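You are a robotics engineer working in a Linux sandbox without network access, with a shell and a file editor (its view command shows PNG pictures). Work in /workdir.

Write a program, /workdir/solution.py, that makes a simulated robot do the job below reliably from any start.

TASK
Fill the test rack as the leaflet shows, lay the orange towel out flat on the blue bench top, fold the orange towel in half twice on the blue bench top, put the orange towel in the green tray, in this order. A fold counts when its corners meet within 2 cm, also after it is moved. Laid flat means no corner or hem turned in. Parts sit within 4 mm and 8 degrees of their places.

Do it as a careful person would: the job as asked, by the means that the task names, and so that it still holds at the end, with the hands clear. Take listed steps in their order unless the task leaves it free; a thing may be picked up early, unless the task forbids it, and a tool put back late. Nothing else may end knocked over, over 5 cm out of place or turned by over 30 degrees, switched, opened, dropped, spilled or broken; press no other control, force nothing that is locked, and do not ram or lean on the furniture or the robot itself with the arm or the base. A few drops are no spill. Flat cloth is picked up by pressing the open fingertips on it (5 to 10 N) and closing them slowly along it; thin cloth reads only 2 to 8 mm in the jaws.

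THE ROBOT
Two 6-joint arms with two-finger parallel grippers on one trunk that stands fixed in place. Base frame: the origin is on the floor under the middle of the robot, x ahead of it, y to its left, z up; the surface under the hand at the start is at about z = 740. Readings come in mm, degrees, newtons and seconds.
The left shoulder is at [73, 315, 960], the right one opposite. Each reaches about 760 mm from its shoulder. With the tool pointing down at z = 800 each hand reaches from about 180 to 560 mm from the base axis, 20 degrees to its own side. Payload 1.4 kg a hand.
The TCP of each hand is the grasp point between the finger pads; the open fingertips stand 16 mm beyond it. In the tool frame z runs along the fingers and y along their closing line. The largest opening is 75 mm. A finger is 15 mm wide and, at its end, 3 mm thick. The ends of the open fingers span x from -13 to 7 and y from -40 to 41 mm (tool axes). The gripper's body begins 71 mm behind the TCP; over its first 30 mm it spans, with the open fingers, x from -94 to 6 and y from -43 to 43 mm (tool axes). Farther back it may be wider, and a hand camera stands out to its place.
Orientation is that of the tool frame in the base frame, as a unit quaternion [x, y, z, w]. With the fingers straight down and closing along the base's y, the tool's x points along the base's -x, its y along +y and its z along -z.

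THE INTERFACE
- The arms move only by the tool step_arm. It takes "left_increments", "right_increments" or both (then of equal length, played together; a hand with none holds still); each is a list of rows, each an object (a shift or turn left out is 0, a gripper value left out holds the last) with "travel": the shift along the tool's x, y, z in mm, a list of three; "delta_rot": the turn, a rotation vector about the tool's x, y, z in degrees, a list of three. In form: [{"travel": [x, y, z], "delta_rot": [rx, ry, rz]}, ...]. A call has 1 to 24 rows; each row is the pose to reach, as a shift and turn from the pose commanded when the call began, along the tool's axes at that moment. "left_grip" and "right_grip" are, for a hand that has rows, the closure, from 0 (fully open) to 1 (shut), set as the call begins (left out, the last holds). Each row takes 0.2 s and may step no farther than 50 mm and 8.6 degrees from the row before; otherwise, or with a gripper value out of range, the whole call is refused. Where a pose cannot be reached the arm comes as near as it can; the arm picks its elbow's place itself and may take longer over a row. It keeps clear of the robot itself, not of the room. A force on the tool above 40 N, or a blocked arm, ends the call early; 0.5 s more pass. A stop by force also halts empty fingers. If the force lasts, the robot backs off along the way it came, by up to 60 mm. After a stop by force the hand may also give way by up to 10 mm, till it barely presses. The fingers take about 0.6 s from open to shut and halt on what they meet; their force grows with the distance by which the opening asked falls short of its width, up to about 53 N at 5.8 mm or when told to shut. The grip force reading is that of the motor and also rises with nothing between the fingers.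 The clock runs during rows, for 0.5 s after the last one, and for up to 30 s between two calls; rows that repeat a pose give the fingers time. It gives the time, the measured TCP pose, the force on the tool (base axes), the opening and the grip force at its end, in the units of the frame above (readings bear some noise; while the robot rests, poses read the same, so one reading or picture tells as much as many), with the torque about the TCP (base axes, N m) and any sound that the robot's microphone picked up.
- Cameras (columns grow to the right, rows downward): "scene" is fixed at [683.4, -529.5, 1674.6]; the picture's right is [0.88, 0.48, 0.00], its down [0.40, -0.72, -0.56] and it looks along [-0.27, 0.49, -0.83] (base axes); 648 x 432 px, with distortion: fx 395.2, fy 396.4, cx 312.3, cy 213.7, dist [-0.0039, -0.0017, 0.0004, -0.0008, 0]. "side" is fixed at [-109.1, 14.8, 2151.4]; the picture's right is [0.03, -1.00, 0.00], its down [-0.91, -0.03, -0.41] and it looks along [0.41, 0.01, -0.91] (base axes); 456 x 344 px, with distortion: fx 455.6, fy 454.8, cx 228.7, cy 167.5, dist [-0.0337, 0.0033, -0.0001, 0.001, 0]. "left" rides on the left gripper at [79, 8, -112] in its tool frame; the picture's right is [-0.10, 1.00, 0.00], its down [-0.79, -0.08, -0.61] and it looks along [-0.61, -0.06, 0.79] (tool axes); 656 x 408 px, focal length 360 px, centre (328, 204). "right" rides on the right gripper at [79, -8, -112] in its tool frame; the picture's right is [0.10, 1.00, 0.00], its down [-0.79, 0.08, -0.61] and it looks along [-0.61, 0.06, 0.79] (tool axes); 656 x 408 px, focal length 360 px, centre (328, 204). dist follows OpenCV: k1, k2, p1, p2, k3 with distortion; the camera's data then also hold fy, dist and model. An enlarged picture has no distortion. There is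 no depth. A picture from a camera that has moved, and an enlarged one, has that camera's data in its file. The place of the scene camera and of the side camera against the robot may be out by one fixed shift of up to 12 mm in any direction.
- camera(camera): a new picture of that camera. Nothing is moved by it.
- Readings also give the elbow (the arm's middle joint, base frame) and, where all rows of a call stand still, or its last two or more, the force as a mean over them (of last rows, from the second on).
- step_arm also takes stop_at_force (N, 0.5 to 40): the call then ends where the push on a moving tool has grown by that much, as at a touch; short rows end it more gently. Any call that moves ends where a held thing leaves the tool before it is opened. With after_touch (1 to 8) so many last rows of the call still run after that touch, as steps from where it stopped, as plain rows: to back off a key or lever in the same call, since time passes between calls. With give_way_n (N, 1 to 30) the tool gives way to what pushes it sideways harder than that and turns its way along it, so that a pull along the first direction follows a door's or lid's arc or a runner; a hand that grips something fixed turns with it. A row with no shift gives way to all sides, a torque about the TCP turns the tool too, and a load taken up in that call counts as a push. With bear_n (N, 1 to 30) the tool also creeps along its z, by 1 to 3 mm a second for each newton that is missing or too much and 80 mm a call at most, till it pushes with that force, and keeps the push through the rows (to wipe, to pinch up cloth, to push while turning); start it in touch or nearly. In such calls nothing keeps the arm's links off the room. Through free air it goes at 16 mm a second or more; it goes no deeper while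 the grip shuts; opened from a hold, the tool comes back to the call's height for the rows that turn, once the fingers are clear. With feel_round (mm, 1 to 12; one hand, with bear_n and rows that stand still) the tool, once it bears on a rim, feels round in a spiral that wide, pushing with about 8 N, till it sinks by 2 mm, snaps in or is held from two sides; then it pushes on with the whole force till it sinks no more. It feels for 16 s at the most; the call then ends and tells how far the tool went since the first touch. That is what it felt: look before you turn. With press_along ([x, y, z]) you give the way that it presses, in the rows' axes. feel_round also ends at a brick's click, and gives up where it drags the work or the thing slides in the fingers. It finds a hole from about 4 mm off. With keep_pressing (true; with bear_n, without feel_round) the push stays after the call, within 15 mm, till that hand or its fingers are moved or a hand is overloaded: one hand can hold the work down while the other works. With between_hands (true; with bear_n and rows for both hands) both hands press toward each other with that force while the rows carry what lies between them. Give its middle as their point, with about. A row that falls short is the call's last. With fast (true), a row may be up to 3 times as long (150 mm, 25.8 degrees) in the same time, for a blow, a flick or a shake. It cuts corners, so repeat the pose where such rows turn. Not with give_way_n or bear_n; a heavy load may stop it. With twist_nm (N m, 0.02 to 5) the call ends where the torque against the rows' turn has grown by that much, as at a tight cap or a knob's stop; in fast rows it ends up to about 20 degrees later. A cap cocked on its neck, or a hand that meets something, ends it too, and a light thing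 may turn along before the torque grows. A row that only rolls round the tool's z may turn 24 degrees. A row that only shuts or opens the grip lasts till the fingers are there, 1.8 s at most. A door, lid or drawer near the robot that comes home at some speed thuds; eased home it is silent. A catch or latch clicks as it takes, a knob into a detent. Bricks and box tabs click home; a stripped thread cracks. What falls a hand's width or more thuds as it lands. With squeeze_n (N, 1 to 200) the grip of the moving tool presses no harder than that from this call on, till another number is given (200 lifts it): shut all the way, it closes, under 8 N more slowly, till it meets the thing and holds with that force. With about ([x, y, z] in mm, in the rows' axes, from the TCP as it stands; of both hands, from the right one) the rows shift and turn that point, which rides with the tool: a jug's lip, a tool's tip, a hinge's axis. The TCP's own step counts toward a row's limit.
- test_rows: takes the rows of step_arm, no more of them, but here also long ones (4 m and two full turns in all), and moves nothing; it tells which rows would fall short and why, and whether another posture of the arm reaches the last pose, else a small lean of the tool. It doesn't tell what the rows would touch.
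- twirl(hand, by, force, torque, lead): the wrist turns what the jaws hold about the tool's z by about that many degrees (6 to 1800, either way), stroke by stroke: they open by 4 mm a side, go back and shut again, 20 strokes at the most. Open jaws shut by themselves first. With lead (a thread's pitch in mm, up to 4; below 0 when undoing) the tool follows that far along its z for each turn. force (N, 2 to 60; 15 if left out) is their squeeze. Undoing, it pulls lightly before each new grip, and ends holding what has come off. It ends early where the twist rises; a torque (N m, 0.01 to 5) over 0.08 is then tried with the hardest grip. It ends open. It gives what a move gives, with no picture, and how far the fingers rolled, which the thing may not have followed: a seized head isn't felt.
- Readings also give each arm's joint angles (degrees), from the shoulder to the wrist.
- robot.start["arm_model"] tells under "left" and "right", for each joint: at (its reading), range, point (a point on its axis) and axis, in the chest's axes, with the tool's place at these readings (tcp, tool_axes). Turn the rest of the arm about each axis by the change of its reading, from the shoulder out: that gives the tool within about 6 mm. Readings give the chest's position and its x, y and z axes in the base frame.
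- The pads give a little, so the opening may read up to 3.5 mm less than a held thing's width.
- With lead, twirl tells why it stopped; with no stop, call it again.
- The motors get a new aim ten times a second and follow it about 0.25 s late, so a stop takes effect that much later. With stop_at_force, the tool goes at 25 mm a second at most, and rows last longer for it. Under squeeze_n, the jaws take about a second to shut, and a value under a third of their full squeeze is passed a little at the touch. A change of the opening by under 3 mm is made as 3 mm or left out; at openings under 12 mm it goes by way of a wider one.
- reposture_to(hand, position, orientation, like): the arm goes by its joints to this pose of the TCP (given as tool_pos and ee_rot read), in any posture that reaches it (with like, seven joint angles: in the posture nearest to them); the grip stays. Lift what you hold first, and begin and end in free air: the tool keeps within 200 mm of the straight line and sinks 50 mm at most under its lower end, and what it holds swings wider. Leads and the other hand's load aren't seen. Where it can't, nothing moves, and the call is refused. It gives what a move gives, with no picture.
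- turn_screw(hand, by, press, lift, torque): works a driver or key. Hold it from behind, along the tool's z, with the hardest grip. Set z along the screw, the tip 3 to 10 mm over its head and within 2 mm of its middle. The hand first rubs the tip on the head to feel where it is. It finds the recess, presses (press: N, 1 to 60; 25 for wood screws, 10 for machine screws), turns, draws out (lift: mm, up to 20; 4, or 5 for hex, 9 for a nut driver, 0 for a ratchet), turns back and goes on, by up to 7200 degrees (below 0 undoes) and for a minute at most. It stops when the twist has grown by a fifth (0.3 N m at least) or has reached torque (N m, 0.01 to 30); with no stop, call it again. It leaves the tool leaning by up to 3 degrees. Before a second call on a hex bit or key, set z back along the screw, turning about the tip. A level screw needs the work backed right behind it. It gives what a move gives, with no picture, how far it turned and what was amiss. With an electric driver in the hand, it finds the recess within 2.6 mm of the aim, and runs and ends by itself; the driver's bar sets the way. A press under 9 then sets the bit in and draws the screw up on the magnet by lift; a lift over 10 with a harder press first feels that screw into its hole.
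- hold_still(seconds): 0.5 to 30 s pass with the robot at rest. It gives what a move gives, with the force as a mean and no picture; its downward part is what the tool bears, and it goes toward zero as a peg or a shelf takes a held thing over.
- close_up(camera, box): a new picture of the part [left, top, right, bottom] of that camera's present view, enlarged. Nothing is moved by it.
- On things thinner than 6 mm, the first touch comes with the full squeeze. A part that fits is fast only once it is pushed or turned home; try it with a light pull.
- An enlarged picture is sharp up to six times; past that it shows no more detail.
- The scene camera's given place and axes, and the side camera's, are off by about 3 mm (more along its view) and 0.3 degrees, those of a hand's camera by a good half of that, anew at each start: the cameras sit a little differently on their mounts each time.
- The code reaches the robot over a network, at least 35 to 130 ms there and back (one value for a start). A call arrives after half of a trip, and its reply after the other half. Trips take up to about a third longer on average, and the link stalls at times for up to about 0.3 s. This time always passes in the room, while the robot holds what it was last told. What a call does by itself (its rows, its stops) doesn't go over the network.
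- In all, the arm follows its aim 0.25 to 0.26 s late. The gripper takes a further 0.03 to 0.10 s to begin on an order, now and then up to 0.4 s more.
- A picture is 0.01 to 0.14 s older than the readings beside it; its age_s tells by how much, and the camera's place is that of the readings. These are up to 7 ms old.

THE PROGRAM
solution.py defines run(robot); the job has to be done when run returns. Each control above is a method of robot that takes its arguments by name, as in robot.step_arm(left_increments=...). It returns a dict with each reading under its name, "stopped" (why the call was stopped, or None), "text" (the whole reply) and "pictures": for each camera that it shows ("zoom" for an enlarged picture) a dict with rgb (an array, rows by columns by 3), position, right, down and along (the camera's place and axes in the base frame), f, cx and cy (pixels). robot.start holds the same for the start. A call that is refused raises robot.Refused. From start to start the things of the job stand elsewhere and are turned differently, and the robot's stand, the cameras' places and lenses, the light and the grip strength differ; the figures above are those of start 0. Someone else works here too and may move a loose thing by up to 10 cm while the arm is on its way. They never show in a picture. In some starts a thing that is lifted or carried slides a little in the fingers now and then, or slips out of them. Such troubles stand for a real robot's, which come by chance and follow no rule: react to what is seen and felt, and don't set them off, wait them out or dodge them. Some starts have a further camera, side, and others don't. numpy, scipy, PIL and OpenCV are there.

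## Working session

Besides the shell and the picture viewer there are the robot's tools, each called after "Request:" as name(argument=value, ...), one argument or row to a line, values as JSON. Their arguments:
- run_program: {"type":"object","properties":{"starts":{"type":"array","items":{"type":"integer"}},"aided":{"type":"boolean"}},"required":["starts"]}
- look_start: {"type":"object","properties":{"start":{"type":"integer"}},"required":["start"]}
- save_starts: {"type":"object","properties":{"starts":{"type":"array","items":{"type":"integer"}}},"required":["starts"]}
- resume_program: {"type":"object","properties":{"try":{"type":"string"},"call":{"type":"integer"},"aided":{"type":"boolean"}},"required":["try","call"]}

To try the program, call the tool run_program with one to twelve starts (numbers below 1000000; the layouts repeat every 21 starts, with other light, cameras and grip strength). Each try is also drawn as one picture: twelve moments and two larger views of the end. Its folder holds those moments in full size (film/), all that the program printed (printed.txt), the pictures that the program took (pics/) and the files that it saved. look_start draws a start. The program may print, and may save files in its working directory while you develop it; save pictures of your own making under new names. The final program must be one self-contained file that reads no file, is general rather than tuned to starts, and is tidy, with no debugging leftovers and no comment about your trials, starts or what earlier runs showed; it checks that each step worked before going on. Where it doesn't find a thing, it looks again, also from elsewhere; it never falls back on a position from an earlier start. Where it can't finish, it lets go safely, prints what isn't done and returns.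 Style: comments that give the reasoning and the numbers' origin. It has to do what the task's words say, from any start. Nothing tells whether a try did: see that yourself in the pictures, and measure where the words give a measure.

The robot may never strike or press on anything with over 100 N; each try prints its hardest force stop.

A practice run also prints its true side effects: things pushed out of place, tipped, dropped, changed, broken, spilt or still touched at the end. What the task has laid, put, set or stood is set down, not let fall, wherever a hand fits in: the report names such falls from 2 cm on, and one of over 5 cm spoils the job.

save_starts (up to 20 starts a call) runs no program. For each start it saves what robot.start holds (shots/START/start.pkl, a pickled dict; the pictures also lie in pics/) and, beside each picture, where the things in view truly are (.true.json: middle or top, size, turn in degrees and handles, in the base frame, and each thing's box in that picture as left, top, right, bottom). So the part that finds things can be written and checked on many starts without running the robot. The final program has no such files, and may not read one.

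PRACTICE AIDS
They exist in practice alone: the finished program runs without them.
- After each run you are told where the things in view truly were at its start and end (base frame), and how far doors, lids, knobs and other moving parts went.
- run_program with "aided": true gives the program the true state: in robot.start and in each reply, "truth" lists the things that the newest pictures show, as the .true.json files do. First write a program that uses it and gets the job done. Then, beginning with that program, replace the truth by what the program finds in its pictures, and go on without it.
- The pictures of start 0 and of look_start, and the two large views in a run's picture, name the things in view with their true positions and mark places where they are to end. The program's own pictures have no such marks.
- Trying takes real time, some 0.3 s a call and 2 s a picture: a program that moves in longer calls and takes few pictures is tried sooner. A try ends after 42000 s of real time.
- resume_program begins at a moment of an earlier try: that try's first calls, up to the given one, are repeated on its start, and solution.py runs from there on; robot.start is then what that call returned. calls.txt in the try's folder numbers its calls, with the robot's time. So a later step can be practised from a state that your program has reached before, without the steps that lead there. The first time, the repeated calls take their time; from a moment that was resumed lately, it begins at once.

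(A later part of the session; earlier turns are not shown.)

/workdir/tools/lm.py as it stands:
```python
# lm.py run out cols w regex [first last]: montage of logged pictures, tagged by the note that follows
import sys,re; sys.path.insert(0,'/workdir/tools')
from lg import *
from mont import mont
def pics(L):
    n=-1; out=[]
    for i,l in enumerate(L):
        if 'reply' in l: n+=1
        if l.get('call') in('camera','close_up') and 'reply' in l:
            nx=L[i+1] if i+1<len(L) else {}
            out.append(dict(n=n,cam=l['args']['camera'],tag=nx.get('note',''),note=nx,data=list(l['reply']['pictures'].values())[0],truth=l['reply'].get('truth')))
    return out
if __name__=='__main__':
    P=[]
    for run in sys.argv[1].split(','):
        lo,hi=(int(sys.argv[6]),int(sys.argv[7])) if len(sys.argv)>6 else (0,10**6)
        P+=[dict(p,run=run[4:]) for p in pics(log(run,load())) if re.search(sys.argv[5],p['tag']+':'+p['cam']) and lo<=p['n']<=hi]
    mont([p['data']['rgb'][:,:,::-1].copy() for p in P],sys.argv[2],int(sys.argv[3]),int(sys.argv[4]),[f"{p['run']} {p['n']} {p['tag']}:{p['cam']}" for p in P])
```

```bash
cd /workdir; ls exp; for r in 048 049 050; do echo "== $r"; cut -c1-170 runs/${r}_start115/say.txt | grep -vE "press|snap" | head -40; done
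```

```text
base.py
dev.py
e1.py
e2.py
e3.py
e4.py
lab.py
q1.py
q2.py
rackfit.py
t1.py
t2.py
t3.py
t4.py
t5.py
t6.py
tw.py
x1.py
x10.py
x11.py
x12.py
x13.py
x14.py
x15.py
x16.py
x17.py
x18.py
x2.py
x3.py
x4.py
x5.py
x6.py
x7.py
x8.py
x9.py
== 048
[1 360s] strip [320, 292, 743] T1-B1 [-8  0  5] T2-B2 [-13   1   4] len 396 395 wall 2
[1 360s] == tug 35 30 44 0 0
[6 372s]   closed [('left', 4.1, 53.2)]
[8 374s] pinched [317, 300, 743] T1-B1 [  3 -21   9] T2-B2 [-13   8   5] len 395 366 wall 160
[11 378s] left [315, 300, 743] T1-B1 [-3  3  5] T2-B2 [-13   8   5] len 395 390 wall 180
[11 378s] == tug 35 30 44 12 0
[15 386s]   closed [('left', 4.0, 49.3)]
[17 388s] pinched [311, 310, 743] T1-B1 [10 -9  7] T2-B2 [-12  10   5] len 394 375 wall 297
[19 390s] pulled [304, 318, 743] T1-B1 [13 -6  5] T2-B2 [-13   9   5] len 391 376 wall 322
[22 394s] left [304, 319, 743] T1-B1 [12 -7  6] T2-B2 [-13  10   4] len 393 376 wall 343
[32 413s] corner [304.4 315.2] [301.5 314.5] true [[304, 319, 743], [301, -74, 743], [288, -64, 747], [316, 312, 749]]
[34 416s] corner [287.5 -62.5] [284.7 -64. ] true [[304, 319, 743], [301, -74, 743], [288, -64, 747], [316, 312, 749]]
[37 425s]   closed [('left', 9.7, 38.4)]
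[41 432s] lying [ -1.  -22.1] [298.5 292.5] true [[300, 296, 743], [316, 72, 845], [318, 50, 894], [312, 288, 749]]
[48 448s] brushed stack [[-5, -1, 3], [0, 4, 7], [-1, 4, 13], [6, -7, 24]] cyc [12 13  1  7] max 14
[50 455s] brushed stack [[-5, -1, 3], [0, 4, 7], [0, 4, 13], [5, -7, 24]] cyc [12 13  0  7] max 13
[57 467s] folded [300, 296, 743] T1-B1 [5 6 4] T2-B2 [ -6  12 -11] len 6 0 wall 765
[57 467s] stack [[-5, -1, 3], [0, 4, 7], [0, 4, 13], [5, -7, 24]] cyc [12 13  0  7] max 13
== 049
[9 375s] corner [312.  291.2] [310.  289.3] true [[320, 292, 743], [309, -104, 743], [296, -103, 747], [312, 292, 748]] top-bottom [[-8, 0, 5], [-13, 1, 4]]
[14 386s]   closed [('left', 8.8, 42.1)]
[19 393s] corner [310.4 299.3] [305.5 304.5] true [[316, 305, 743], [299, -90, 743], [288, -87, 747], [309, 307, 747]] top-bottom [[-7, 2, 4], [-11, 3, 4]]
[21 396s] corner [295.4 -89. ] [285.5 -87. ] true [[316, 305, 743], [299, -90, 743], [288, -87, 747], [309, 307, 747]] top-bottom [[-7, 2, 4], [-11, 3, 4]]
[24 405s]   closed [('left', 8.3, 41.3)]
[28 412s] lying [  2.  -25.2] [302.4 279.4] true [[313, 277, 743], [312, 59, 847], [320, 36, 888], [306, 278, 749]]
[35 428s] brushed stack [[1, 1, 3], [-6, 1, 8], [2, 7, 16], [3, -11, 23]] cyc [13 19 10  7] max 19
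[37 435s] brushed stack [[1, 1, 3], [-6, 1, 8], [2, 7, 16], [3, -11, 23]] cyc [13 19 10  7] max 19
[46 454s] GAP left -45 0 17.8 stack [[1, 1, 3], [-6, 1, 8], [2, 7, 16], [3, -11, 23]] cyc [13 19 10  7] max 19
[47 459s] packet [149.9 209.3] True stack [[1, 1, 3], [-6, 1, 8], [2, 7, 16], [3, -11, 23]] cyc [13 19 10  7] max 19
[49 464s] tray [ 477.2 -339.   740. ] -89.24615174531937 [169.5 193.2]
[51 467s] tray [ 478. -302.  740.] 0.0 [193. 245.]
[53 471s] pin [366.   88.  750.7] [366.4  98.  750.7] in tray frame [-110.4  425.4   18.1]
[55 476s] tips [[-4, -47, 4], [-1, -3, 24]] [4.7 1.6 4.7]
[56 478s] tips [[7, -29, 7], [8, 1, 29]] [2.6 0.7 0.7]
[57 479s] tips [[5, -20, 4], [7, 0, 25]] [ 1.  -1.9  5.2]
[62 486s] upright [4 3] [1 0]
[72 506s] tray [ 480. -300.  740.] 0.0 [193. 245.]
[81 518s] GAP right -45 0 16.2 stack [[0, 0, 7], [-3, 3, 12], [1, 6, 19], [1, -10, 25]] cyc [11 17  5  5] max 17
[82 522s] tray [156.7 215.8] [158. 214.   0.] [ -80. -120.    0.] True stack [[0, 0, 7], [-3, 3, 12], [1, 6, 19], [1, -10, 25]] cyc [11 17  5  5] max 17
== 050
[1 360s] strip [320, 292, 743] T1-B1 [-8  0  5] T2-B2 [-13   1   4] len 396 395 wall 0
[1 360s] == tug 1 35 26 38 6
[6 372s]   closed [('left', 3.2, 57.3)]
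[10 377s] left [318, 296, 743] T1-B1 [6 4 1] T2-B2 [-14   8   5] len 397 393 wall 97
[10 377s] == tug -1 35 26 38 6
[14 389s]   closed [('left', 3.8, 58.2)]
[18 394s] left [308, 276, 743] T1-B1 [6 4 2] T2-B2 [-12   2   7] len 383 385 wall 193
[18 394s] == tug 1 35 33 36 6
[23 406s]   closed [('left', 7.7, 44.8)]
[27 411s] left [308, 292, 743] T1-B1 [2 3 5] T2-B2 [-11   1   7] len 392 394 wall 320
[27 411s] == tug -1 35 33 36 6
[31 422s]   closed [('left', 5.8, 50.2)]
[35 428s] left [304, 283, 743] T1-B1 [ 1 -2  6] T2-B2 [-14  -2   5] len 388 388 wall 447
[35 428s] == tug 1 35 22 32 6
[40 440s]   closed [('left', 3.4, 57.7)]
[44 445s] left [305, 289, 743] T1-B1 [5 1 6] T2-B2 [-14  -1   6] len 393 395 wall 582
[44 445s] == tug -1 35 22 32 6
[47 455s]   closed [('left', 2.3, 58.4)]
[51 460s] left [303, 286, 743] T1-B1 [ 3 -1  6] T2-B2 [-13  -4   9] len 391 394 wall 676
[51 460s] == tug 1 35 24 44 6
[56 473s]   closed [('left', 7.7, 40.7)]
[60 478s] left [306, 298, 743] T1-B1 [3 5 4] T2-B2 [-11   4  10] len 389 390 wall 789
[60 478s] == tug -1 35 24 44 6
[64 489s]   closed [('left', 8.5, 42.1)]
[68 495s] left [299, 283, 743] T1-B1 [3 5 4] T2-B2 [-7  5  6] len 390 390 wall 882
[68 495s] == tug 1 20 28 38 6
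[73 507s]   closed [('left', 3.8, 57.9)]
[77 512s] left [301, 290, 743] T1-B1 [5 8 9] T2-B2 [-8 10  5] len 389 387 wall 1005
[77 512s] == tug -1 20 28 38 6
[81 524s]   closed [('left', 5.6, 56.7)]
[85 529s] left [296, 284, 743] T1-B1 [2 5 7] T2-B2 [-11   5   6] len 386 386 wall 1139
[85 529s] == tug 1 35 40 38 6
[90 541s]   closed [('left', 3.8, 58.1)]
[94 546s] left [296, 292, 743] T1-B1 [21 -4  7] T2-B2 [-10  12   5] len 384 368 wall 1262
[94 546s] == tug -1 35 40 38 6
[98 558s]   closed [('left', 4.7, 46.4)]
[102 562s] left [293, 286, 743] T1-B1 [21 -4  8] T2-B2 [-16  16   4] len 392 372 wall 1357
```

```bash
cd /workdir; for d in runs/051_start* runs/045_start*; do echo -n "${d:5:3}/${d: -3}: "; grep -E "STEP|\] (OPEN|REFINE|SMOOTH)|TROUBLE|RECT flat" $d/say.txt | sed -E 's/\[[0-9]+ ([0-9]+)s\] STEP lay.*/{\1}/; s/\[[0-9]+ ([0-9]+)s\] STEP the first.*/FLAT@\1/; s/.*STEP.*//; s/.*\] OPEN.*/O/; s/.*\] REFINE.*/R/; s/.*\] SMOOTH.*/S/; s/.*RECT flat.*area ([0-9.]{3,4}).*/\1;/; s/.*TROUBLE.*not unfolded.*/(unf)/; s/.*TROUBLE.*no corner.*/(nocorner)/; s/.*TROUBLE.*beyond the left.*/(beyond)/; s/.*TROUBLE.*neither hand$/(hem)/; s/.*TROUBLE.*both flaps.*/(both)/; s/.*TROUBLE.*does not hold.*/(slip)/; s/.*TROUBLE.*not catch.*/(nocatch)/; s/.*TROUBLE.*get at.*/(getat)/; s/.*TROUBLE.*(time|come to lie).*/(T)/; s/.*TROUBLE (.{0,28}).*/(\1)/' | tr -d '\n'; echo; done
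```

```text
051/162: {181}O0.97;S1.04;FLAT@364{602}O(beyond)0.19;O(nocorner)0.39;(T)(T)
051/163: {188}O0.97;S1.03;S1.03;FLAT@421{660}O(beyond)0.22;O(unf)0.21;O(unf)0.23;(T)(T)
051/164: {181}O0.99;S1.02;FLAT@397{607}O(beyond)0.30;O(unf)0.28;(T)(T)
051/165: {164}O0.98;S1.03;FLAT@356{573}O(beyond)0.23;O(unf)0.25;(T)(T)
051/166: {190}O0.84;S1.04;FLAT@382{586}O(beyond)0.29;O(nocorner)0.46;O0.41;(T)(T)
051/167: {188}O(hem)0.58;O0.99;FLAT@416{663}O(beyond)0.23;O(both)0.31;(T)(T)
051/168: {158}O(hem)0.54;O0.99;S1.03;FLAT@481(the first fold has not worke){559}O0.89;(T)(T)
051/169: {173}O(hem)0.53;O(unf)0.38;O0.71;R0.70;O(getat)0.38;(T)(T)
051/170: {173}O0.98;S1.03;FLAT@348{588}O(nocorner)0.55;O(unf)0.30;O0.41;(T)(T)
051/171: {171}O0.83;S1.03;FLAT@356{587}O(beyond)0.18;O(unf)0.25;O(unf)0.36;(T)(T)
051/172: {172}O0.84;S0.96;S0.97;R0.96;R0.96;S1.03;FLAT@586{824}(T)(T)
051/173: {170}O(hem)0.41;O(hem)0.69;R1.00;S1.04;FLAT@624(the second fold has not work){771}(T)(T)
045/150: {176}O0.88;S1.03;FLAT@361{556}O(beyond)0.24;O(nocorner)0.36;O(hem)0.56;(T)(T)
045/151: {165}O(hem)0.61;O0.96;S1.03;FLAT@437(nocatch)(nocatch){709}O(beyond)0.26;O(hem)0.52;(T)(T)
045/152: {176}O0.70;R0.76;R0.80;O0.98;S1.04;FLAT@657(putting the towel in the tra)(T)
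045/153: {179}O(hem)0.60;O0.80;S1.02;FLAT@484{692}O(beyond)0.21;O(hem)0.54;(T)(T)
045/154: {174}O0.87;S0.91;S0.92;O(hem)0.60;R(the right hand has caught mo)0.60;O(hem)0.54;(T)(T)
045/155: {176}O0.88;S1.04;FLAT@376{560}O(beyond)0.33;O(hem)0.48;O0.98;(T)(T)
045/156: {184}O0.83;S0.98;S0.98;R0.87;S1.01;S1.02;FLAT@571(a move ended early: stopped )(a move ended early: stopped )(putting the towel in the tra){854}O(slip)0.26;O(hem)0.36;(T)(T)
045/157: {182}O0.93;S1.03;FLAT@362(nocatch){603}O(beyond)0.28;O(both)0.59;R0.57;(T)(T)
045/158: {172}O(hem)0.61;R0.94;S1.03;FLAT@415(nocatch){645}O(beyond)0.23;O(unf)0.28;O(hem)0.56;(T)(T)
045/159: {176}O0.98;S1.03;FLAT@449(the first fold has not worke){522}O0.52;O0.54;(T)(T)
045/160: {212}O0.93;S1.02;FLAT@404(putting the towel in the tra){593}O(hem)0.34;R(the right hand has caught mo)0.35;O0.99;FLAT@909(T)
045/161: {162}O(hem)0.6;O(hem)0.43;R(the left hand has caught mor)0.42;O(hem)0.48;O(unf)0.25;O(hem)0.46;O(unf)0.31;(T)(T)
```

```bash
cd /workdir; for d in runs/047_start*; do echo -n "${d: -4}: "; cat $d/printed.txt | sed -E 's/Done after ([0-9]+) s: (laying|the first|the second|putting|.{5}).*/[\2@\1]/; s/.*not unfolded.*/(unf)/; s/.*no corner.*/(nocorner)/; s/.*beyond the left.*/(beyond)/; s/.*neither hand\.$/(hem)/; s/.*both flaps.*/(both)/; s/.*does not hold.*/(slip)/; s/.*not catch.*/(nocatch)/; s/.*get at.*/(getat)/; s/Trying again: (.{0,16}).*covers (.*) mm/(\1 \2)/; s/Trying again: (.{0,28}).*/(\1)/; s/Giving up.*/GIVEUP/' | tr -d '\n'; echo; done
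```

```text
1000: (hem)(hem)[laying@1030][the first@1088]The folded towel's corners lie 27 mm apart.(the second fold  [149. 211.]).(hem)(nocorner)(hem)(getat)(the towel's corner is not wh)[laying@1854][the first@1912]The folded towel's corners lie 19 mm apart.[the second@1974]The folded towel's corners lie 18 mm apart.[putting@2032]
1001: (the jaws did not close on th)[laying@723][the first@781]The folded towel's corners lie 17 mm apart.[the second@844]The folded towel's corners lie 24 mm apart.(putting the towe [159. 221.]).(beyond)[laying@1274][the first@1328]The folded towel's corners lie 24 mm apart.(the second fold  [154. 216.]).(nocorner)(hem)(hem)[laying@2184][the first@2243]The folded towel's corners lie 21 mm apart.[the second@2305](putting the towe [157. 223.]).(beyond)(the towel does not come to l)GIVEUP
1002: (hem)(unf)(hem)(hem)(hem)[laying@1260][the first@1314]The folded towel's corners lie 18 mm apart.[the second@1378]The folded towel's corners lie 12 mm apart.[putting@1440]
1003: (the vial does not go into it)[laying@827][the first@884]The folded towel's corners lie 28 mm apart.(the second fold  [153. 211.]).(nocorner)(hem)(the left hand has caught mor)(hem)[laying@1850][the first@1906]The folded towel's corners lie 22 mm apart.[the second@1976](putting the towe [165. 232.]).(beyond)(unf)(hem)(hem)(the towel does not come to l)GIVEUP
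1004: [laying@826][the first@886](nocatch)The folded towel's corners lie 17 mm apart.[the second@995](putting the towe [164. 232.]).(beyond)(a move ended early: out of r)[laying@1705][the first@1765]The folded towel's corners lie 15 mm apart.[the second@1833](putting the towe [159. 226.]).(beyond)[laying@2096][the first@2153]The folded towel's corners lie 27 mm apart.Not done: bringing them within 2 cm.  There is no time to fold it anew.[the second@2214]The folded towel's corners lie 27 mm apart.Not done: bringing them within 2 cm.  There is no time to fold it anew.[putting@2270]
1005: [laying@674][the first@734]The folded towel's corners lie 28 mm apart.(the second fold  [151. 211.]).(unf)(hem)(hem)[laying@1390][the first@1449]The folded towel's corners lie 22 mm apart.(the second fold  [152. 206.]).(unf)(hem)(hem)(the right hand has caught mo)(hem)(the right hand has caught mo)(both)(the towel does not come to l)GIVEUP
1006: (hem)[laying@938][the first@994]The folded towel's corners lie 20 mm apart.[the second@1059](putting the towe [156. 225.]).(beyond)(hem)[laying@1429][the first@1486](nocatch)(the second fold  [147. 228.]).(unf)(hem)[laying@2037][the first@2094](the second fold  [162. 210.]).(nocorner)(hem)(the towel does not come to l)GIVEUP
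1007: GIVEUP
1008: [laying@702][the first@758]The folded towel's corners lie 27 mm apart.(the second fold  [158. 209.]).(nocorner)[laying@1202][the first@1258]The folded towel's corners lie 23 mm apart.(the second fold  [151. 208.]).(unf)(hem)[laying@1649][the first@1706]The folded towel's corners lie 28 mm apart.(the second fold  [159. 210.]).(nocorner)(unf)(unf)(unf)(unf)(hem)[laying@2406][the first@2462]The folded towel's corners lie 17 mm apart.[the second@2531]The folded towel's corners lie 26 mm apart.Not done: bringing them within 2 cm.  There is no time to fold it anew.[putting@2587]
1009: (hem)(the right hand has caught mo)(hem)(the right hand has caught mo)(hem)(the right hand has caught mo)(hem)(the right hand has caught mo)(hem)(the right hand has caught mo)(hem)(hem)[laying@2133][the first@2187]The folded towel's corners lie 15 mm apart.[the second@2248](putting the towe [163. 231.]).(beyond)(both)(the towel does not come to l)GIVEUP
1010: (hem)[laying@769][the first@829]The folded towel's corners lie 44 mm apart.(the second fold  [153. 211.]).(nocorner)(hem)(the left hand has caught mor)[laying@1880][the first@1938]The folded towel's corners lie 19 mm apart.[the second@2003]The folded towel's corners lie 21 mm apart.[putting@2066]
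1011: [laying@712][the first@769]The folded towel's corners lie 24 mm apart.(the second fold  [151. 209.]).(the left hand has caught mor)[laying@1280][the first@1337]The folded towel's corners lie 16 mm apart.[the second@1404]The folded towel's corners lie 19 mm apart.[putting@1473]
```

```bash
cd /workdir; for s in src_016 src_017 src_034; do echo "=== $s"; awk '/^def open_up/,/^def open_hem/' $s/80_towel.py | tail -32 | cut -c1-170; done 2>/dev/null | head -110
```

```text
=== src_016
    hang(bench, ends, side * Y, length, run)
    draw_out(bench, ends, side * Y, length, run)
    outline = see_towel(bench, [taker])
    pinch_corner(bench, taker, outline, outline.border[norm(outline.border - ends[keeper][0][:2]).argmax()])
    gap = norm(fingertips_of(arms[keeper].goal) - fingertips_of(arms[taker].goal))
    middle = place + [TOWEL[0] / 2 - 20, 35, 0]
    hang(bench, abreast(middle, gap - 40, 25, 60), X, 225, 260)
    gap = tighten(bench, norm(TOWEL) - 55)
    draw_out(bench, abreast(middle, gap, 25, 60), X, 225, 260)
    let_go(bench, [taker])
    # Only the upper flap's corner will do; the upper flap would hang over the other's hem.
    outline, held = see_towel(bench, [taker]), fingertips_of(arms[keeper].pose)[:2]
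    tips = [tip for tip in outline.tips() if tip[0] < held[0] - 70 and abs(norm(tip - held) - TOWEL[1] + 50) < 70]
    shares = [outline.hem_share(tip, held, 50) for tip in tips]
    say("tips", [(np.int32(tip).tolist(), round(norm(tip - held)), round(float(outline.hem_share(tip, held, 50)), 2)) for tip in outline.tips()])  # DEV
    if max(shares, default=0) < 0.75:
        raise Trouble("no long hem of the towel lies open")
    pinch_corner(bench, taker, outline, tips[np.argmax(shares)])


def lay_flat(bench, place, way):
    """Lay the towel by the corners of a long side, which end up ahead on the
    way.  Let go 40 mm up, they open out as they sink; lower, their pleats stay."""
    middle, length, yaw = place + (TOWEL[0] / 2 - 35) * way, TOWEL[0] - 25, -45 * way[0]
    hang(bench, abreast(middle, TOWEL[1] - 115, 40, yaw), way, length, length + 40)
    gap = tighten(bench, TOWEL[1] - 20)
    say("lay", round(gap))  # DEV
    draw_out(bench, abreast(middle, gap + 4, 40, yaw), way, length, length + 40)
    let_go(bench, list(SIDE), 60)


def open_hem(outline, last_way):
=== src_017
        raise Trouble("the towel lay beyond the left hand's reach")
    length = norm(TOWEL) - 25 if by_tip else TOWEL[1] - 25
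    ends = {"left": held_at(place + [-20, length - 110, 0], 25, -30)}
    hang(bench, ends, Y, length, length + 30)
    draw_out(bench, ends, Y, length, length + 30)
    if not by_tip:
        raise Trouble("no corner of the towel lay free")
    outline = see_towel(bench, ["right"])
    distances = norm(outline.border - fingertips_of(left.pose)[:2])
    say("cone", round(distances.max()))  # DEV
    if distances.max() < 300:
        raise Trouble("the towel has not unfolded as it hung")
    pinch_corner(bench, "right", outline, outline.border[distances.argmax()])
    gap = norm(fingertips_of(left.goal) - fingertips_of(right.goal))
    middle = place + [TOWEL[0] / 2 - 20, 35, 0]
    hang(bench, abreast(middle, max(gap - 20, 260), 25, 60), X, 225, 270)
    gap = tighten(bench, norm(TOWEL) - 45)
    draw_out(bench, abreast(middle, gap, 25, 60), X, 225, 270)
    let_go(bench, ["right"])
    # Only the upper flap's corner will do; the upper flap would hang over the other's hem.
    outline, held = see_towel(bench, ["right"]), fingertips_of(left.pose)[:2]
    tips = [tip for tip in outline.tips() if tip[0] < held[0] - 70 and abs(norm(tip - held) - TOWEL[1] + 45) < 70]
    shares = [outline.hem_share(tip, held, 50) for tip in tips]
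    say("tips", [(np.int32(tip).tolist(), round(norm(tip - held)), round(float(outline.hem_share(tip, held, 50)), 2)) for tip in outline.tips()])  # DEV
    if max(shares, default=0) < 0.75:
        raise Trouble("the hem that lies open ends at neither hand")
    pinch_corner(bench, "right", outline, tips[np.argmax(shares)])
    if right.width > THICK:
        raise Trouble("the right hand has caught both flaps")


def open_hem(outline, last_way):
=== src_034
    length = norm(TOWEL) - 25 if by_tip else TOWEL[1] - 25
    beyond = 110 + 0.4 * max(place[1] - 75, 0)      # how far right it starts, for the right hand to reach its end
    ends = {"left": held_at(place + [-20, length - beyond, 0], 25, -30)}
    hang(bench, ends, Y, length, length + 30)
    draw_out(bench, ends, Y, length, length + 30)
    if not by_tip:
        raise Trouble("no corner of the towel lay free")
    outline = see_towel(bench, ["right"])
    distances = norm(outline.border - fingertips_of(left.pose)[:2])
    say("cone", round(distances.max()))  # DEV
    if distances.max() < 300:
        raise Trouble("the towel has not unfolded as it hung")
    pinch_corner(bench, "right", outline, outline.border[distances.argmax()])
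    gap = norm(fingertips_of(left.goal) - fingertips_of(right.goal))
    middle = place + [TOWEL[0] / 2 - 20, 35, 0]
    hang(bench, abreast(middle, max(gap - 20, 260), 25, 60), X, 225, 270)
    gap = tighten(bench, norm(TOWEL) - 45)
    draw_out(bench, abreast(middle, gap, 25, 60), X, 225, 270)
    let_go(bench, ["right"])
    # Only the upper flap's corner will do; the upper flap would hang over the other's hem.
    outline, held = see_towel(bench, ["right"]), fingertips_of(left.pose)[:2]
    tips = [tip for tip in outline.tips() if tip[0] < held[0] - 70 and abs(norm(tip - held) - TOWEL[1] + 45) < 70]
    shares = [outline.hem_share(tip, held, 50) for tip in tips]
    say("tips", [(np.int32(tip).tolist(), round(norm(tip - held)), round(float(outline.hem_share(tip, held, 50)), 2)) for tip in outline.tips()])  # DEV
    if max(shares, default=0) < 0.75:
        raise Trouble("the hem that lies open ends at neither hand")
    pinch_corner(bench, "right", outline, tips[np.argmax(shares)])
    if right.width > THICK:
        raise Trouble("the right hand has caught both flaps")


def open_hem(outline, last_way):
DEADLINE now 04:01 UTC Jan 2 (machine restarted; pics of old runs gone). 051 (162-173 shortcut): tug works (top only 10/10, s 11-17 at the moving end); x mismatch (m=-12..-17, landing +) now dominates
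```

```bash
cd /workdir; for d in runs/051_start* runs/045_start*; do grep -A1 -E "\] tips \[\(" $d/say.txt | cut -c1-190 | sed -E "s/^/${d: -3} /" | grep -v -- "--" | grep -B1 "neither" | grep tips; done | head -40
```

```text
167 [127 261s] tips [([556, -86], 403, 1.0), ([318, 202], 226, 1.0), ([514, 368], 53, 1.0)]
168 [120 247s] tips [([344, 176], 218, 1.0), ([620, -44], 322, 0.84), ([526, 296], 32, 1.0), ([410, 14], 287, 0.56)]
169 [145 287s] tips [([664, -118], 382, 0.78), ([608, 294], 35, 1.0), ([458, 178], 182, 1.0), ([646, 284], 35, 1.0)]
173 [154 316s] tips [([506, 254], 36, 1.0), ([488, -90], 328, 0.94), ([448, 188], 100, 0.72), ([566, -128], 364, 0.68), ([558, 216], 28, 1.0)]
173 [217 447s] tips [([338, -40], 324, 0.28), ([448, 290], 114, 1.0), ([564, -90], 308, 1.0), ([556, 224], 21, 1.0)]
150 [407 841s] tips [([538, 340], 61, 1.0), ([342, 12], 322, 0.54), ([346, 210], 184, 1.0), ([478, -96], 381, 0.28)]
151 [120 238s] tips [([524, 322], 60, 0.84), ([594, 300], 16, 1.0), ([620, -72], 384, 0.98), ([416, 78], 286, 0.74), ([402, 218], 203, 0.98)]
151 [440 880s] tips [([534, 314], 68, 1.0), ([514, -108], 375, 0.76), ([648, -74], 343, 0.98), ([608, 258], 31, 1.0)]
153 [124 257s] tips [([600, 218], 51, 0.3), ([580, 310], 44, 1.0), ([632, -130], 399, 0.74), ([398, 162], 212, 1.0), ([586, 252], 14, 1.0)]
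153 [400 829s] tips [([618, -124], 379, 1.0), ([592, 234], 26, 0.98), ([558, 262], 19, 1.0), ([380, -36], 348, 0.66), ([446, 182], 147, 1.0), ([624, 8], 250, 1.0)]
154 [251 532s] tips [([618, -124], 451, 0.94), ([584, 324], 6, 1.0), ([422, 32], 332, 0.28), ([406, 198], 214, 1.0)]
154 [336 724s] tips [([586, 316], 8, 0.9), ([448, 32], 317, 0.54), ([610, -126], 448, 0.62), ([638, -114], 439, 0.96), ([438, 206], 182, 1.0)]
155 [341 702s] tips [([530, -76], 353, 0.6), ([568, 300], 27, 1.0), ([626, 214], 79, 1.0), ([436, 212], 152, 1.0), ([620, -74], 351, 0.76)]
156 [477 964s] tips [([466, 248], 93, 0.88), ([522, -90], 340, 0.82), ([534, 290], 49, 1.0), ([588, 250], 29, 1.0), ([612, -76], 329, 1.0)]
158 [124 256s] tips [([344, 152], 220, 1.0), ([386, -8], 304, 0.74), ([560, -154], 410, 0.82), ([508, 274], 35, 1.0), ([550, 248], 14, 1.0), ([576, 180], 84, 0.96)]
158 [425 859s] tips [([546, 276], 8, 1.0), ([604, -136], 418, 0.8), ([402, -8], 316, 0.28)]
160 [327 685s] tips [([554, 52], 385, 1.0), ([470, 64], 374, 0.86), ([520, 440], 7, 1.0), ([552, 434], 38, 1.0)]
161 [117 237s] tips [([552, 398], 54, 1.0), ([564, -26], 373, 1.0), ([350, 268], 204, 1.0)]
161 [169 339s] tips [([548, 326], 8, 1.0), ([608, -16], 348, 0.74), ([374, 286], 170, 1.0), ([534, -36], 362, 0.96)]
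161 [241 477s] tips [([532, 376], 14, 1.0), ([544, -62], 426, 0.58), ([452, 72], 305, 0.24), ([398, 266], 172, 0.98), ([590, -36], 404, 1.0)]
161 [324 651s] tips [([554, 368], 17, 1.0), ([494, 292], 82, 1.0), ([532, -50], 412, 0.56), ([582, 342], 48, 1.0)]
```

```bash
cd /workdir; cat tools/lg.py; cat tools/e2.py; sed -n 1,60p src/10_vision.py
```

```text
import sys,pickle,re,numpy as np
sys.path.insert(0,'/workdir/tools')
from fake import load
np.set_printoptions(precision=1,suppress=True,linewidth=200)
class U(pickle.Unpickler):
    def find_class(s,m,n):
        if m in('<run_path>','sol','__main__'): return getattr(U.S,n)
        return super().find_class(m,n)
def log(run,S=None):
    import cv2
    U.S=S; L=U(open(f'/workdir/runs/{run}/log.pkl','rb')).load()
    for l in L:
        for p in ((l.get('reply') or {}).get('pictures') or {}).values():
            if isinstance(p['rgb'],bytes): p['rgb']=cv2.imdecode(np.frombuffer(p['rgb'],np.uint8),1)
    return L
def extra(r): return [l for l in r['text'].split('\n') if not re.match(r'(time|left_|right_|chest|taken|right joints|left joints|truth)',l)]
class Done(BaseException): pass
class Replay:
    class Refused(Exception): pass
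    def __init__(s,L,stop=10**9):
        s.C=[l for l in L if 'call' in l]; s.start=s.C[0]['reply']; s.k=0; s.stop=stop
    def __getattr__(s,name):
        def f(**k):
            s.k+=1
            if s.k>=len(s.C) or s.k>s.stop: raise Done('end')
            c=s.C[s.k]
            if c['call']!=name: raise Done(f"diverged at {s.k}: {name} vs {c['call']}")
            if 'refused' in c: raise s.Refused(c['refused'])
            return c['reply']
        return f
def aims(L,S):
    "yields (entry, aim poses after call, rows)"
    from scipy.spatial.transform import Rotation as Ro
    aim={}
    for l in L:
        rows={}
        if l.get('call')=='reposture_to' and 'reply' in l: a=l['args']; aim[a['hand']]=(np.array(a['position']),Ro.from_quat(a['orientation']).as_matrix())
        if l.get('call')=='step_arm' and 'reply' in l:
            for h in ('left','right'):
                if h+'_increments' in l['args'] and h in aim:
                    rows[h]=[aim[h]]+[S.compose(aim[h],(np.array(r['travel']),S.turn(r['delta_rot']))) for r in l['args'][h+'_increments']]; aim[h]=rows[h][-1]
        yield l,dict(aim),rows
def readq(S,r,h):
    from scipy.spatial.transform import Rotation as Ro
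    return S.joints_for(h,(np.array(r[h+'_tool_pos']),Ro.from_quat(r[h+'_ee_rot']).as_matrix()))
# e2.py run starts tagregex lo cols w [hi]: crops round the towel with the true corners
import sys; sys.path.insert(0,'/workdir/tools')
from rp import *
ims=[];lab=[]
for s in sys.argv[2].split(','):
    s,*r=s.split(':'); lo,hi=(list(map(int,r))+[10**6])[:2] if r else (0,10**6)
    run=sys.argv[1]+'_start'+s; S,L,rig,P,pic,_=state(run)
    for p in P:
        if not(lo<=p['n']<=hi and re.search(sys.argv[3],p['tag']+':'+p['cam'])): continue
        t=[t for t in p['truth'] or [] if t['name']=='orange towel']; q=pic(p)
        m=S.largest_patch(q.colours['orange']>0); ys,xs=np.nonzero(m)
        if not len(ys): continue
        c=np.array([xs.min()+xs.max(),ys.min()+ys.max()])/2; h=max(np.ptp(xs),np.ptp(ys))*.6+8; k=200/h
        im=cv2.warpAffine(q.rgb[:,:,::-1],np.array([[k,0,200-k*c[0]],[0,k,200-k*c[1]]]),(400,400),flags=cv2.INTER_CUBIC)
        for i,x in enumerate(q.project(np.array(t[0]['own_corners'])) if t else []):
            xy=tuple(np.int32((x-c)*k+200).tolist()); cv2.circle(im,xy,2,(255,0,255),-1); cv2.putText(im,str(i),xy,0,.5,(255,255,255))
        ims.append(im); lab.append(f"{s} {p['n']} {p['tag']}")
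mont(ims,'v/p.png',int(sys.argv[4]),int(sys.argv[5]),lab)
# ---------------------------------------------------------------- pictures

BENCH_TINTS = {}    # the bench's colour in each camera, from its first picture


class Picture:
    """A picture without distortion and the pose of its camera (axes: right,
    down, along)."""

    def __init__(self, camera, data):
        self.camera = camera
        self.focal = np.array([data["f"], data.get("fy", data["f"])], float)
        self.centre = np.array([data["cx"], data["cy"]], float)
        self.rgb = np.ascontiguousarray(data["rgb"], np.uint8)
        if np.any(data.get("dist", 0)):
            matrix = np.diag([*self.focal, 1.0])
            matrix[:2, 2] = self.centre
            self.rgb = cv2.undistort(self.rgb, matrix, np.asarray(data["dist"], float))
        self.size = np.array(self.rgb.shape[1::-1])
        axes = np.array([data["right"], data["down"], data["along"]], float).T
        self.read_pose = np.array(data["position"], float), turn(turn_of(axes))
        self.pose = self.read_pose
        self.hidden = np.zeros(self.rgb.shape[:2], np.uint8)    # by the hand's own parts

    def project(self, points, pose=None):
        position, axes = pose or self.pose
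        local = (np.asarray(points, float) - position) @ axes
        return local[..., :2] / np.maximum(local[..., 2:], 1.0) * self.focal + self.centre

    def rays(self, pixels):
        return flat((np.asarray(pixels, float) - self.centre) / self.focal, 1.0) @ self.pose[1].T

    def on_plane(self, pixels, z=BENCH_Z):  # DEV
        """Where the pixels' rays meet a level plane (far off if they rise)."""  # DEV
        rays = self.rays(pixels)  # DEV
        return self.pose[0] + rays * (z - self.pose[0][2]) / np.minimum(rays[..., 2:], -0.02)  # DEV
  # DEV
    def shows(self, pixels, margin=2):
        return np.all((pixels >= margin) & (pixels <= self.size - 1 - margin), axis=-1)

    def sees(self, points):
        """Which of a two-dimensional array of points are in plain view."""
        pixels = self.project(points)
        return self.shows(pixels) & (sample(self.hidden, pixels) == 0)

    def pixel_size(self, point):
        return norm(point - self.pose[0]) / self.focal[0]

    def copy(self):
        twin = copy.copy(self)
        twin.hidden = self.hidden.copy()
        return twin

    def hide(self, points, margin, pose=None):
        """Mark the view as blocked by a convex thing; the margin is in degrees."""
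        hull = cv2.convexHull(np.int32(np.clip(self.project(points, pose), -9999, 9999)))
        cv2.fillConvexPoly(self.hidden, hull, 255)
        cv2.polylines(self.hidden, [hull], True, 255, int(2 * self.focal[0] * np.radians(margin)) + 1)
```

```bash
cd /workdir; cat tools/rp.py; for s in 167 168 169 173; do echo == $s; grep -E "snap (laid|flat)|tips \[\(|  hem|OPEN|REFINE|TROUBLE|pinch " runs/051_start$s/say.txt | cut -c1-150 | head -16; done
```

```text
# rp.py: replay helpers. state(run) -> S, L, rig (calibrated as in the run)
import sys,time; sys.path.insert(0,'/workdir/tools')
from lm import *
import cv2
def state(run):
    S=load(); L=log(run,S); rig=S.Rig(Replay(L))
    errs=[l for l in open(f'/workdir/runs/{run}/say.txt') if '] rack [' in l][0]
    v=[np.array(x.split(),float) for x in re.findall(r'\[([^\]]*)\]',errs)[1:]]
    for a,x in zip(rig.arms.values(),v[1:]): a.set_errors(x)
    P=pics(L); w={'left':75,'right':75}; k=0
    for l in L:
        if 'reply' in l and 'left_grip_width' in l['reply']: w={h:l['reply'][h+'_grip_width'] for h in w}; last=l['reply']
        if l.get('call') in('camera','close_up') and 'reply' in l: P[k]['w']=w; P[k]['last']=last; k+=1
    def pic(p):
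        [a.take(p["last"]) for a in rig.arms.values()]; return rig.place_picture(S.Picture(p['cam'],p['data']))
    for p in P:
        if p['cam'] not in S.BENCH_TINTS and 'close' not in p['tag'] and p['data']['f']<600: pic(p).colours
    return S,L,rig,P,pic,v[0]
== 167
[93 188s] OPEN 
[98 202s] pinch left corner 3 36 inset 34 open 56 in -40 yaw -40 lean 0 w 3.6 True
[104 219s] snap laid [[342, 271, 744], [407, 33, 744], [344, 239, 743], [318, 444, 756]] 0.51 w [3.1, 75.0] wall 792
[113 238s] pinch right corner 1 6 inset 34 open 56 in 109 yaw 109 lean 8 w 3.4 True
[121 254s] snap laid [[319, 196, 743], [495, -111, 779], [413, 71, 743], [508, 372, 756]] 0.53 w [3.1, 3.1] wall 1132
[127 261s] tips [([556, -86], 403, 1.0), ([318, 202], 226, 1.0), ([514, 368], 53, 1.0)]
[127 261s] TROUBLE the hem that lies open ends at neither hand
[141 288s] snap flat [[319, 200, 743], [547, -89, 750], [412, 70, 743], [519, 378, 755]] 0.56 w [74.6, 75.0] wall 1278
[141 288s] OPEN 
[147 303s] pinch left corner 0 2 inset 34 open 56 in -5 yaw -5 lean 0 w 4.4 True
[152 318s] snap laid [[351, 419, 785], [329, 105, 743], [391, 112, 773], [328, 268, 747]] 0.35 w [4.2, 75.0] wall 1489
[161 337s] pinch right corner 2 50 inset 34 open 56 in 109 yaw 109 lean 40 w 6.6 True
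[172 358s] snap laid [[493, 325, 785], [387, -14, 743], [509, -83, 769], [345, 178, 743]] 0.46 w [4.2, 5.6] wall 1884
[178 365s] tips [([388, -10], 350, 1.0), ([342, 182], 219, 1.0), ([594, -92], 415, 0.72), ([532, 302], 21, 1.0), ([524, -108], 424, 0.94)]
[183 377s] pinch right corner 1 5 inset 34 open 56 in 20 yaw 20 lean 8 w 3.9 True
[191 394s] snap laid [[272, 248, 798], [272, -103, 793], [513, -130, 743], [533, 265, 745]] 0.85 w [4.2, 3.7] wall 2217
== 168
[78 158s] OPEN 
[84 173s] pinch left corner 3 31 inset 34 open 56 in -56 yaw -56 lean 8 w 7.8 True
[91 187s] pinch left corner 3 38 inset 30 open 44 in -55 yaw -55 lean 8 w 4.8 True
[97 205s] snap laid [[365, 241, 743], [425, -24, 744], [371, 195, 743], [359, 365, 761]] 0.49 w [4.1, 75.0] wall 760
[106 224s] pinch right corner 1 2 inset 34 open 56 in 108 yaw 108 lean 0 w 3.2 True
[114 240s] snap laid [[347, 154, 743], [520, -161, 785], [443, 22, 743], [512, 290, 757]] 0.47 w [3.9, 3.0] wall 1160
[120 247s] tips [([344, 176], 218, 1.0), ([620, -44], 322, 0.84), ([526, 296], 32, 1.0), ([410, 14], 287, 0.56)]
[120 247s] TROUBLE the hem that lies open ends at neither hand
[135 279s] snap flat [[341, 172, 743], [620, -62, 761], [439, 29, 743], [555, 334, 743]] 0.52 w [75.0, 75.0] wall 1322
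[135 279s] OPEN 
[140 291s] pinch left corner 0 0 inset 34 open 56 in -12 yaw -12 lean 0 w 4.4 True
[145 307s] snap laid [[373, 369, 784], [382, 58, 743], [433, 8, 747], [472, 230, 743]] 0.34 w [4.4, 75.0] wall 1537
[154 325s] pinch right corner 2 6 inset 34 open 56 in 66 yaw 66 lean 16 w 5.1 True
[164 343s] snap laid [[512, 293, 784], [350, -22, 743], [525, -173, 796], [376, 135, 759]] 0.55 w [4.4, 5.1] wall 1898
[170 350s] tips [([522, 278], 17, 1.0), ([572, -170], 452, 1.0), ([354, -20], 353, 0.84), ([578, 232], 63, 0.98), ([378, 146], 210, 0.96)]
[175 362s] pinch right corner 1 4 inset 34 open 56 in 11 yaw 11 lean 0 w 3.9 True
== 169
[91 173s] OPEN 
[98 189s] pinch left corner 3 32 inset 34 open 56 in -62 yaw -42 lean 32 w 7.2 True
[106 205s] pinch left corner 3 45 inset 30 open 44 in -67 yaw -37 lean 32 w 5.3 True
[112 223s] snap laid [[553, 278, 745], [471, 19, 747], [473, 211, 743], [482, 411, 757]] 0.36 w [4.2, 74.9] wall 902
[125 253s] pinch right corner 1 8 inset 34 open 56 in 107 yaw 107 lean 16 w 55.9 False
[130 264s] pinch right corner 1 10 inset 42 open 56 in 108 yaw 108 lean 16 w 3.4 True
[139 280s] snap laid [[460, 152, 743], [595, -161, 752], [508, 15, 743], [603, 287, 752]] 0.43 w [4.2, 3.4] wall 1487
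[145 287s] tips [([664, -118], 382, 0.78), ([608, 294], 35, 1.0), ([458, 178], 182, 1.0), ([646, 284], 35, 1.0)]
[145 287s] TROUBLE the hem that lies open ends at neither hand
[159 319s] snap flat [[456, 171, 743], [653, -128, 754], [492, 26, 743], [600, 277, 754]] 0.52 w [74.9, 74.9] wall 1645
[159 319s] OPEN 
[165 334s] pinch left corner 0 3 inset 34 open 56 in -14 yaw -14 lean 0 w 3.8 True
[170 350s] snap laid [[458, 383, 789], [447, 148, 743], [469, 92, 757], [430, 302, 743]] 0.38 w [3.8, 74.9] wall 1900
[175 358s] TROUBLE the towel has not unfolded as it hung
[188 386s] snap flat [[488, 409, 774], [447, 148, 743], [469, 91, 757], [430, 302, 743]] 0.39 w [74.9, 74.9] wall 2077
[188 386s] OPEN 
== 173
[84 170s] OPEN 
[90 185s] pinch left corner 3 35 inset 34 open 56 in -63 yaw -63 lean 0 w 6.7 True
[98 200s] pinch left corner 3 37 inset 30 open 44 in -69 yaw -69 lean 0 w 7.0 True
[105 215s] pinch left corner 0 74 inset 34 open 56 in -167 yaw -117 lean 0 w 9.6 True
[112 228s] pinch left corner 0 75 inset 30 open 44 in -171 yaw -121 lean 0 w 8.1 True
[120 248s] pinch left corner 1 21 inset 34 open 56 in 135 yaw 95 lean 0 w 11.5 True
[127 262s] pinch left corner 1 18 inset 30 open 44 in 128 yaw 88 lean 0 w 4.8 True
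[133 280s] snap laid [[365, 66, 743], [352, 384, 793], [473, 273, 743], [388, 16, 743]] 0.45 w [3.0, 75.1] wall 1347
[142 298s] pinch right corner 3 90 inset 34 open 56 in 125 yaw 145 lean 10 w 8.5 True
[148 310s] snap laid [[500, -105, 748], [502, 265, 790], [476, 168, 743], [517, -76, 775]] 0.37 w [3.0, 7.8] wall 1655
[154 316s] tips [([506, 254], 36, 1.0), ([488, -90], 328, 0.94), ([448, 188], 100, 0.72), ([566, -128], 364, 0.68), ([558, 216], 28, 1.0)]
[154 316s] TROUBLE the hem that lies open ends at neither hand
[169 348s] snap flat [[488, -94, 743], [510, 255, 781], [478, 169, 743], [506, -67, 776]] 0.4 w [74.4, 74.7] wall 1790
[169 348s] OPEN 
[174 360s] pinch left corner 2 38 inset 34 open 56 in -53 yaw -53 lean 0 w 6.7 True
[181 374s] pinch left corner 2 33 inset 30 open 44 in -74 yaw -74 lean 0 w 8.1 True
```

```bash
cd /workdir; python3 tools/e2.py 051 167:120:141,168:113:135,169:138:159 '(left|right)$' 4 330 2>&1 | tail -3
```

```text
(no output)
```

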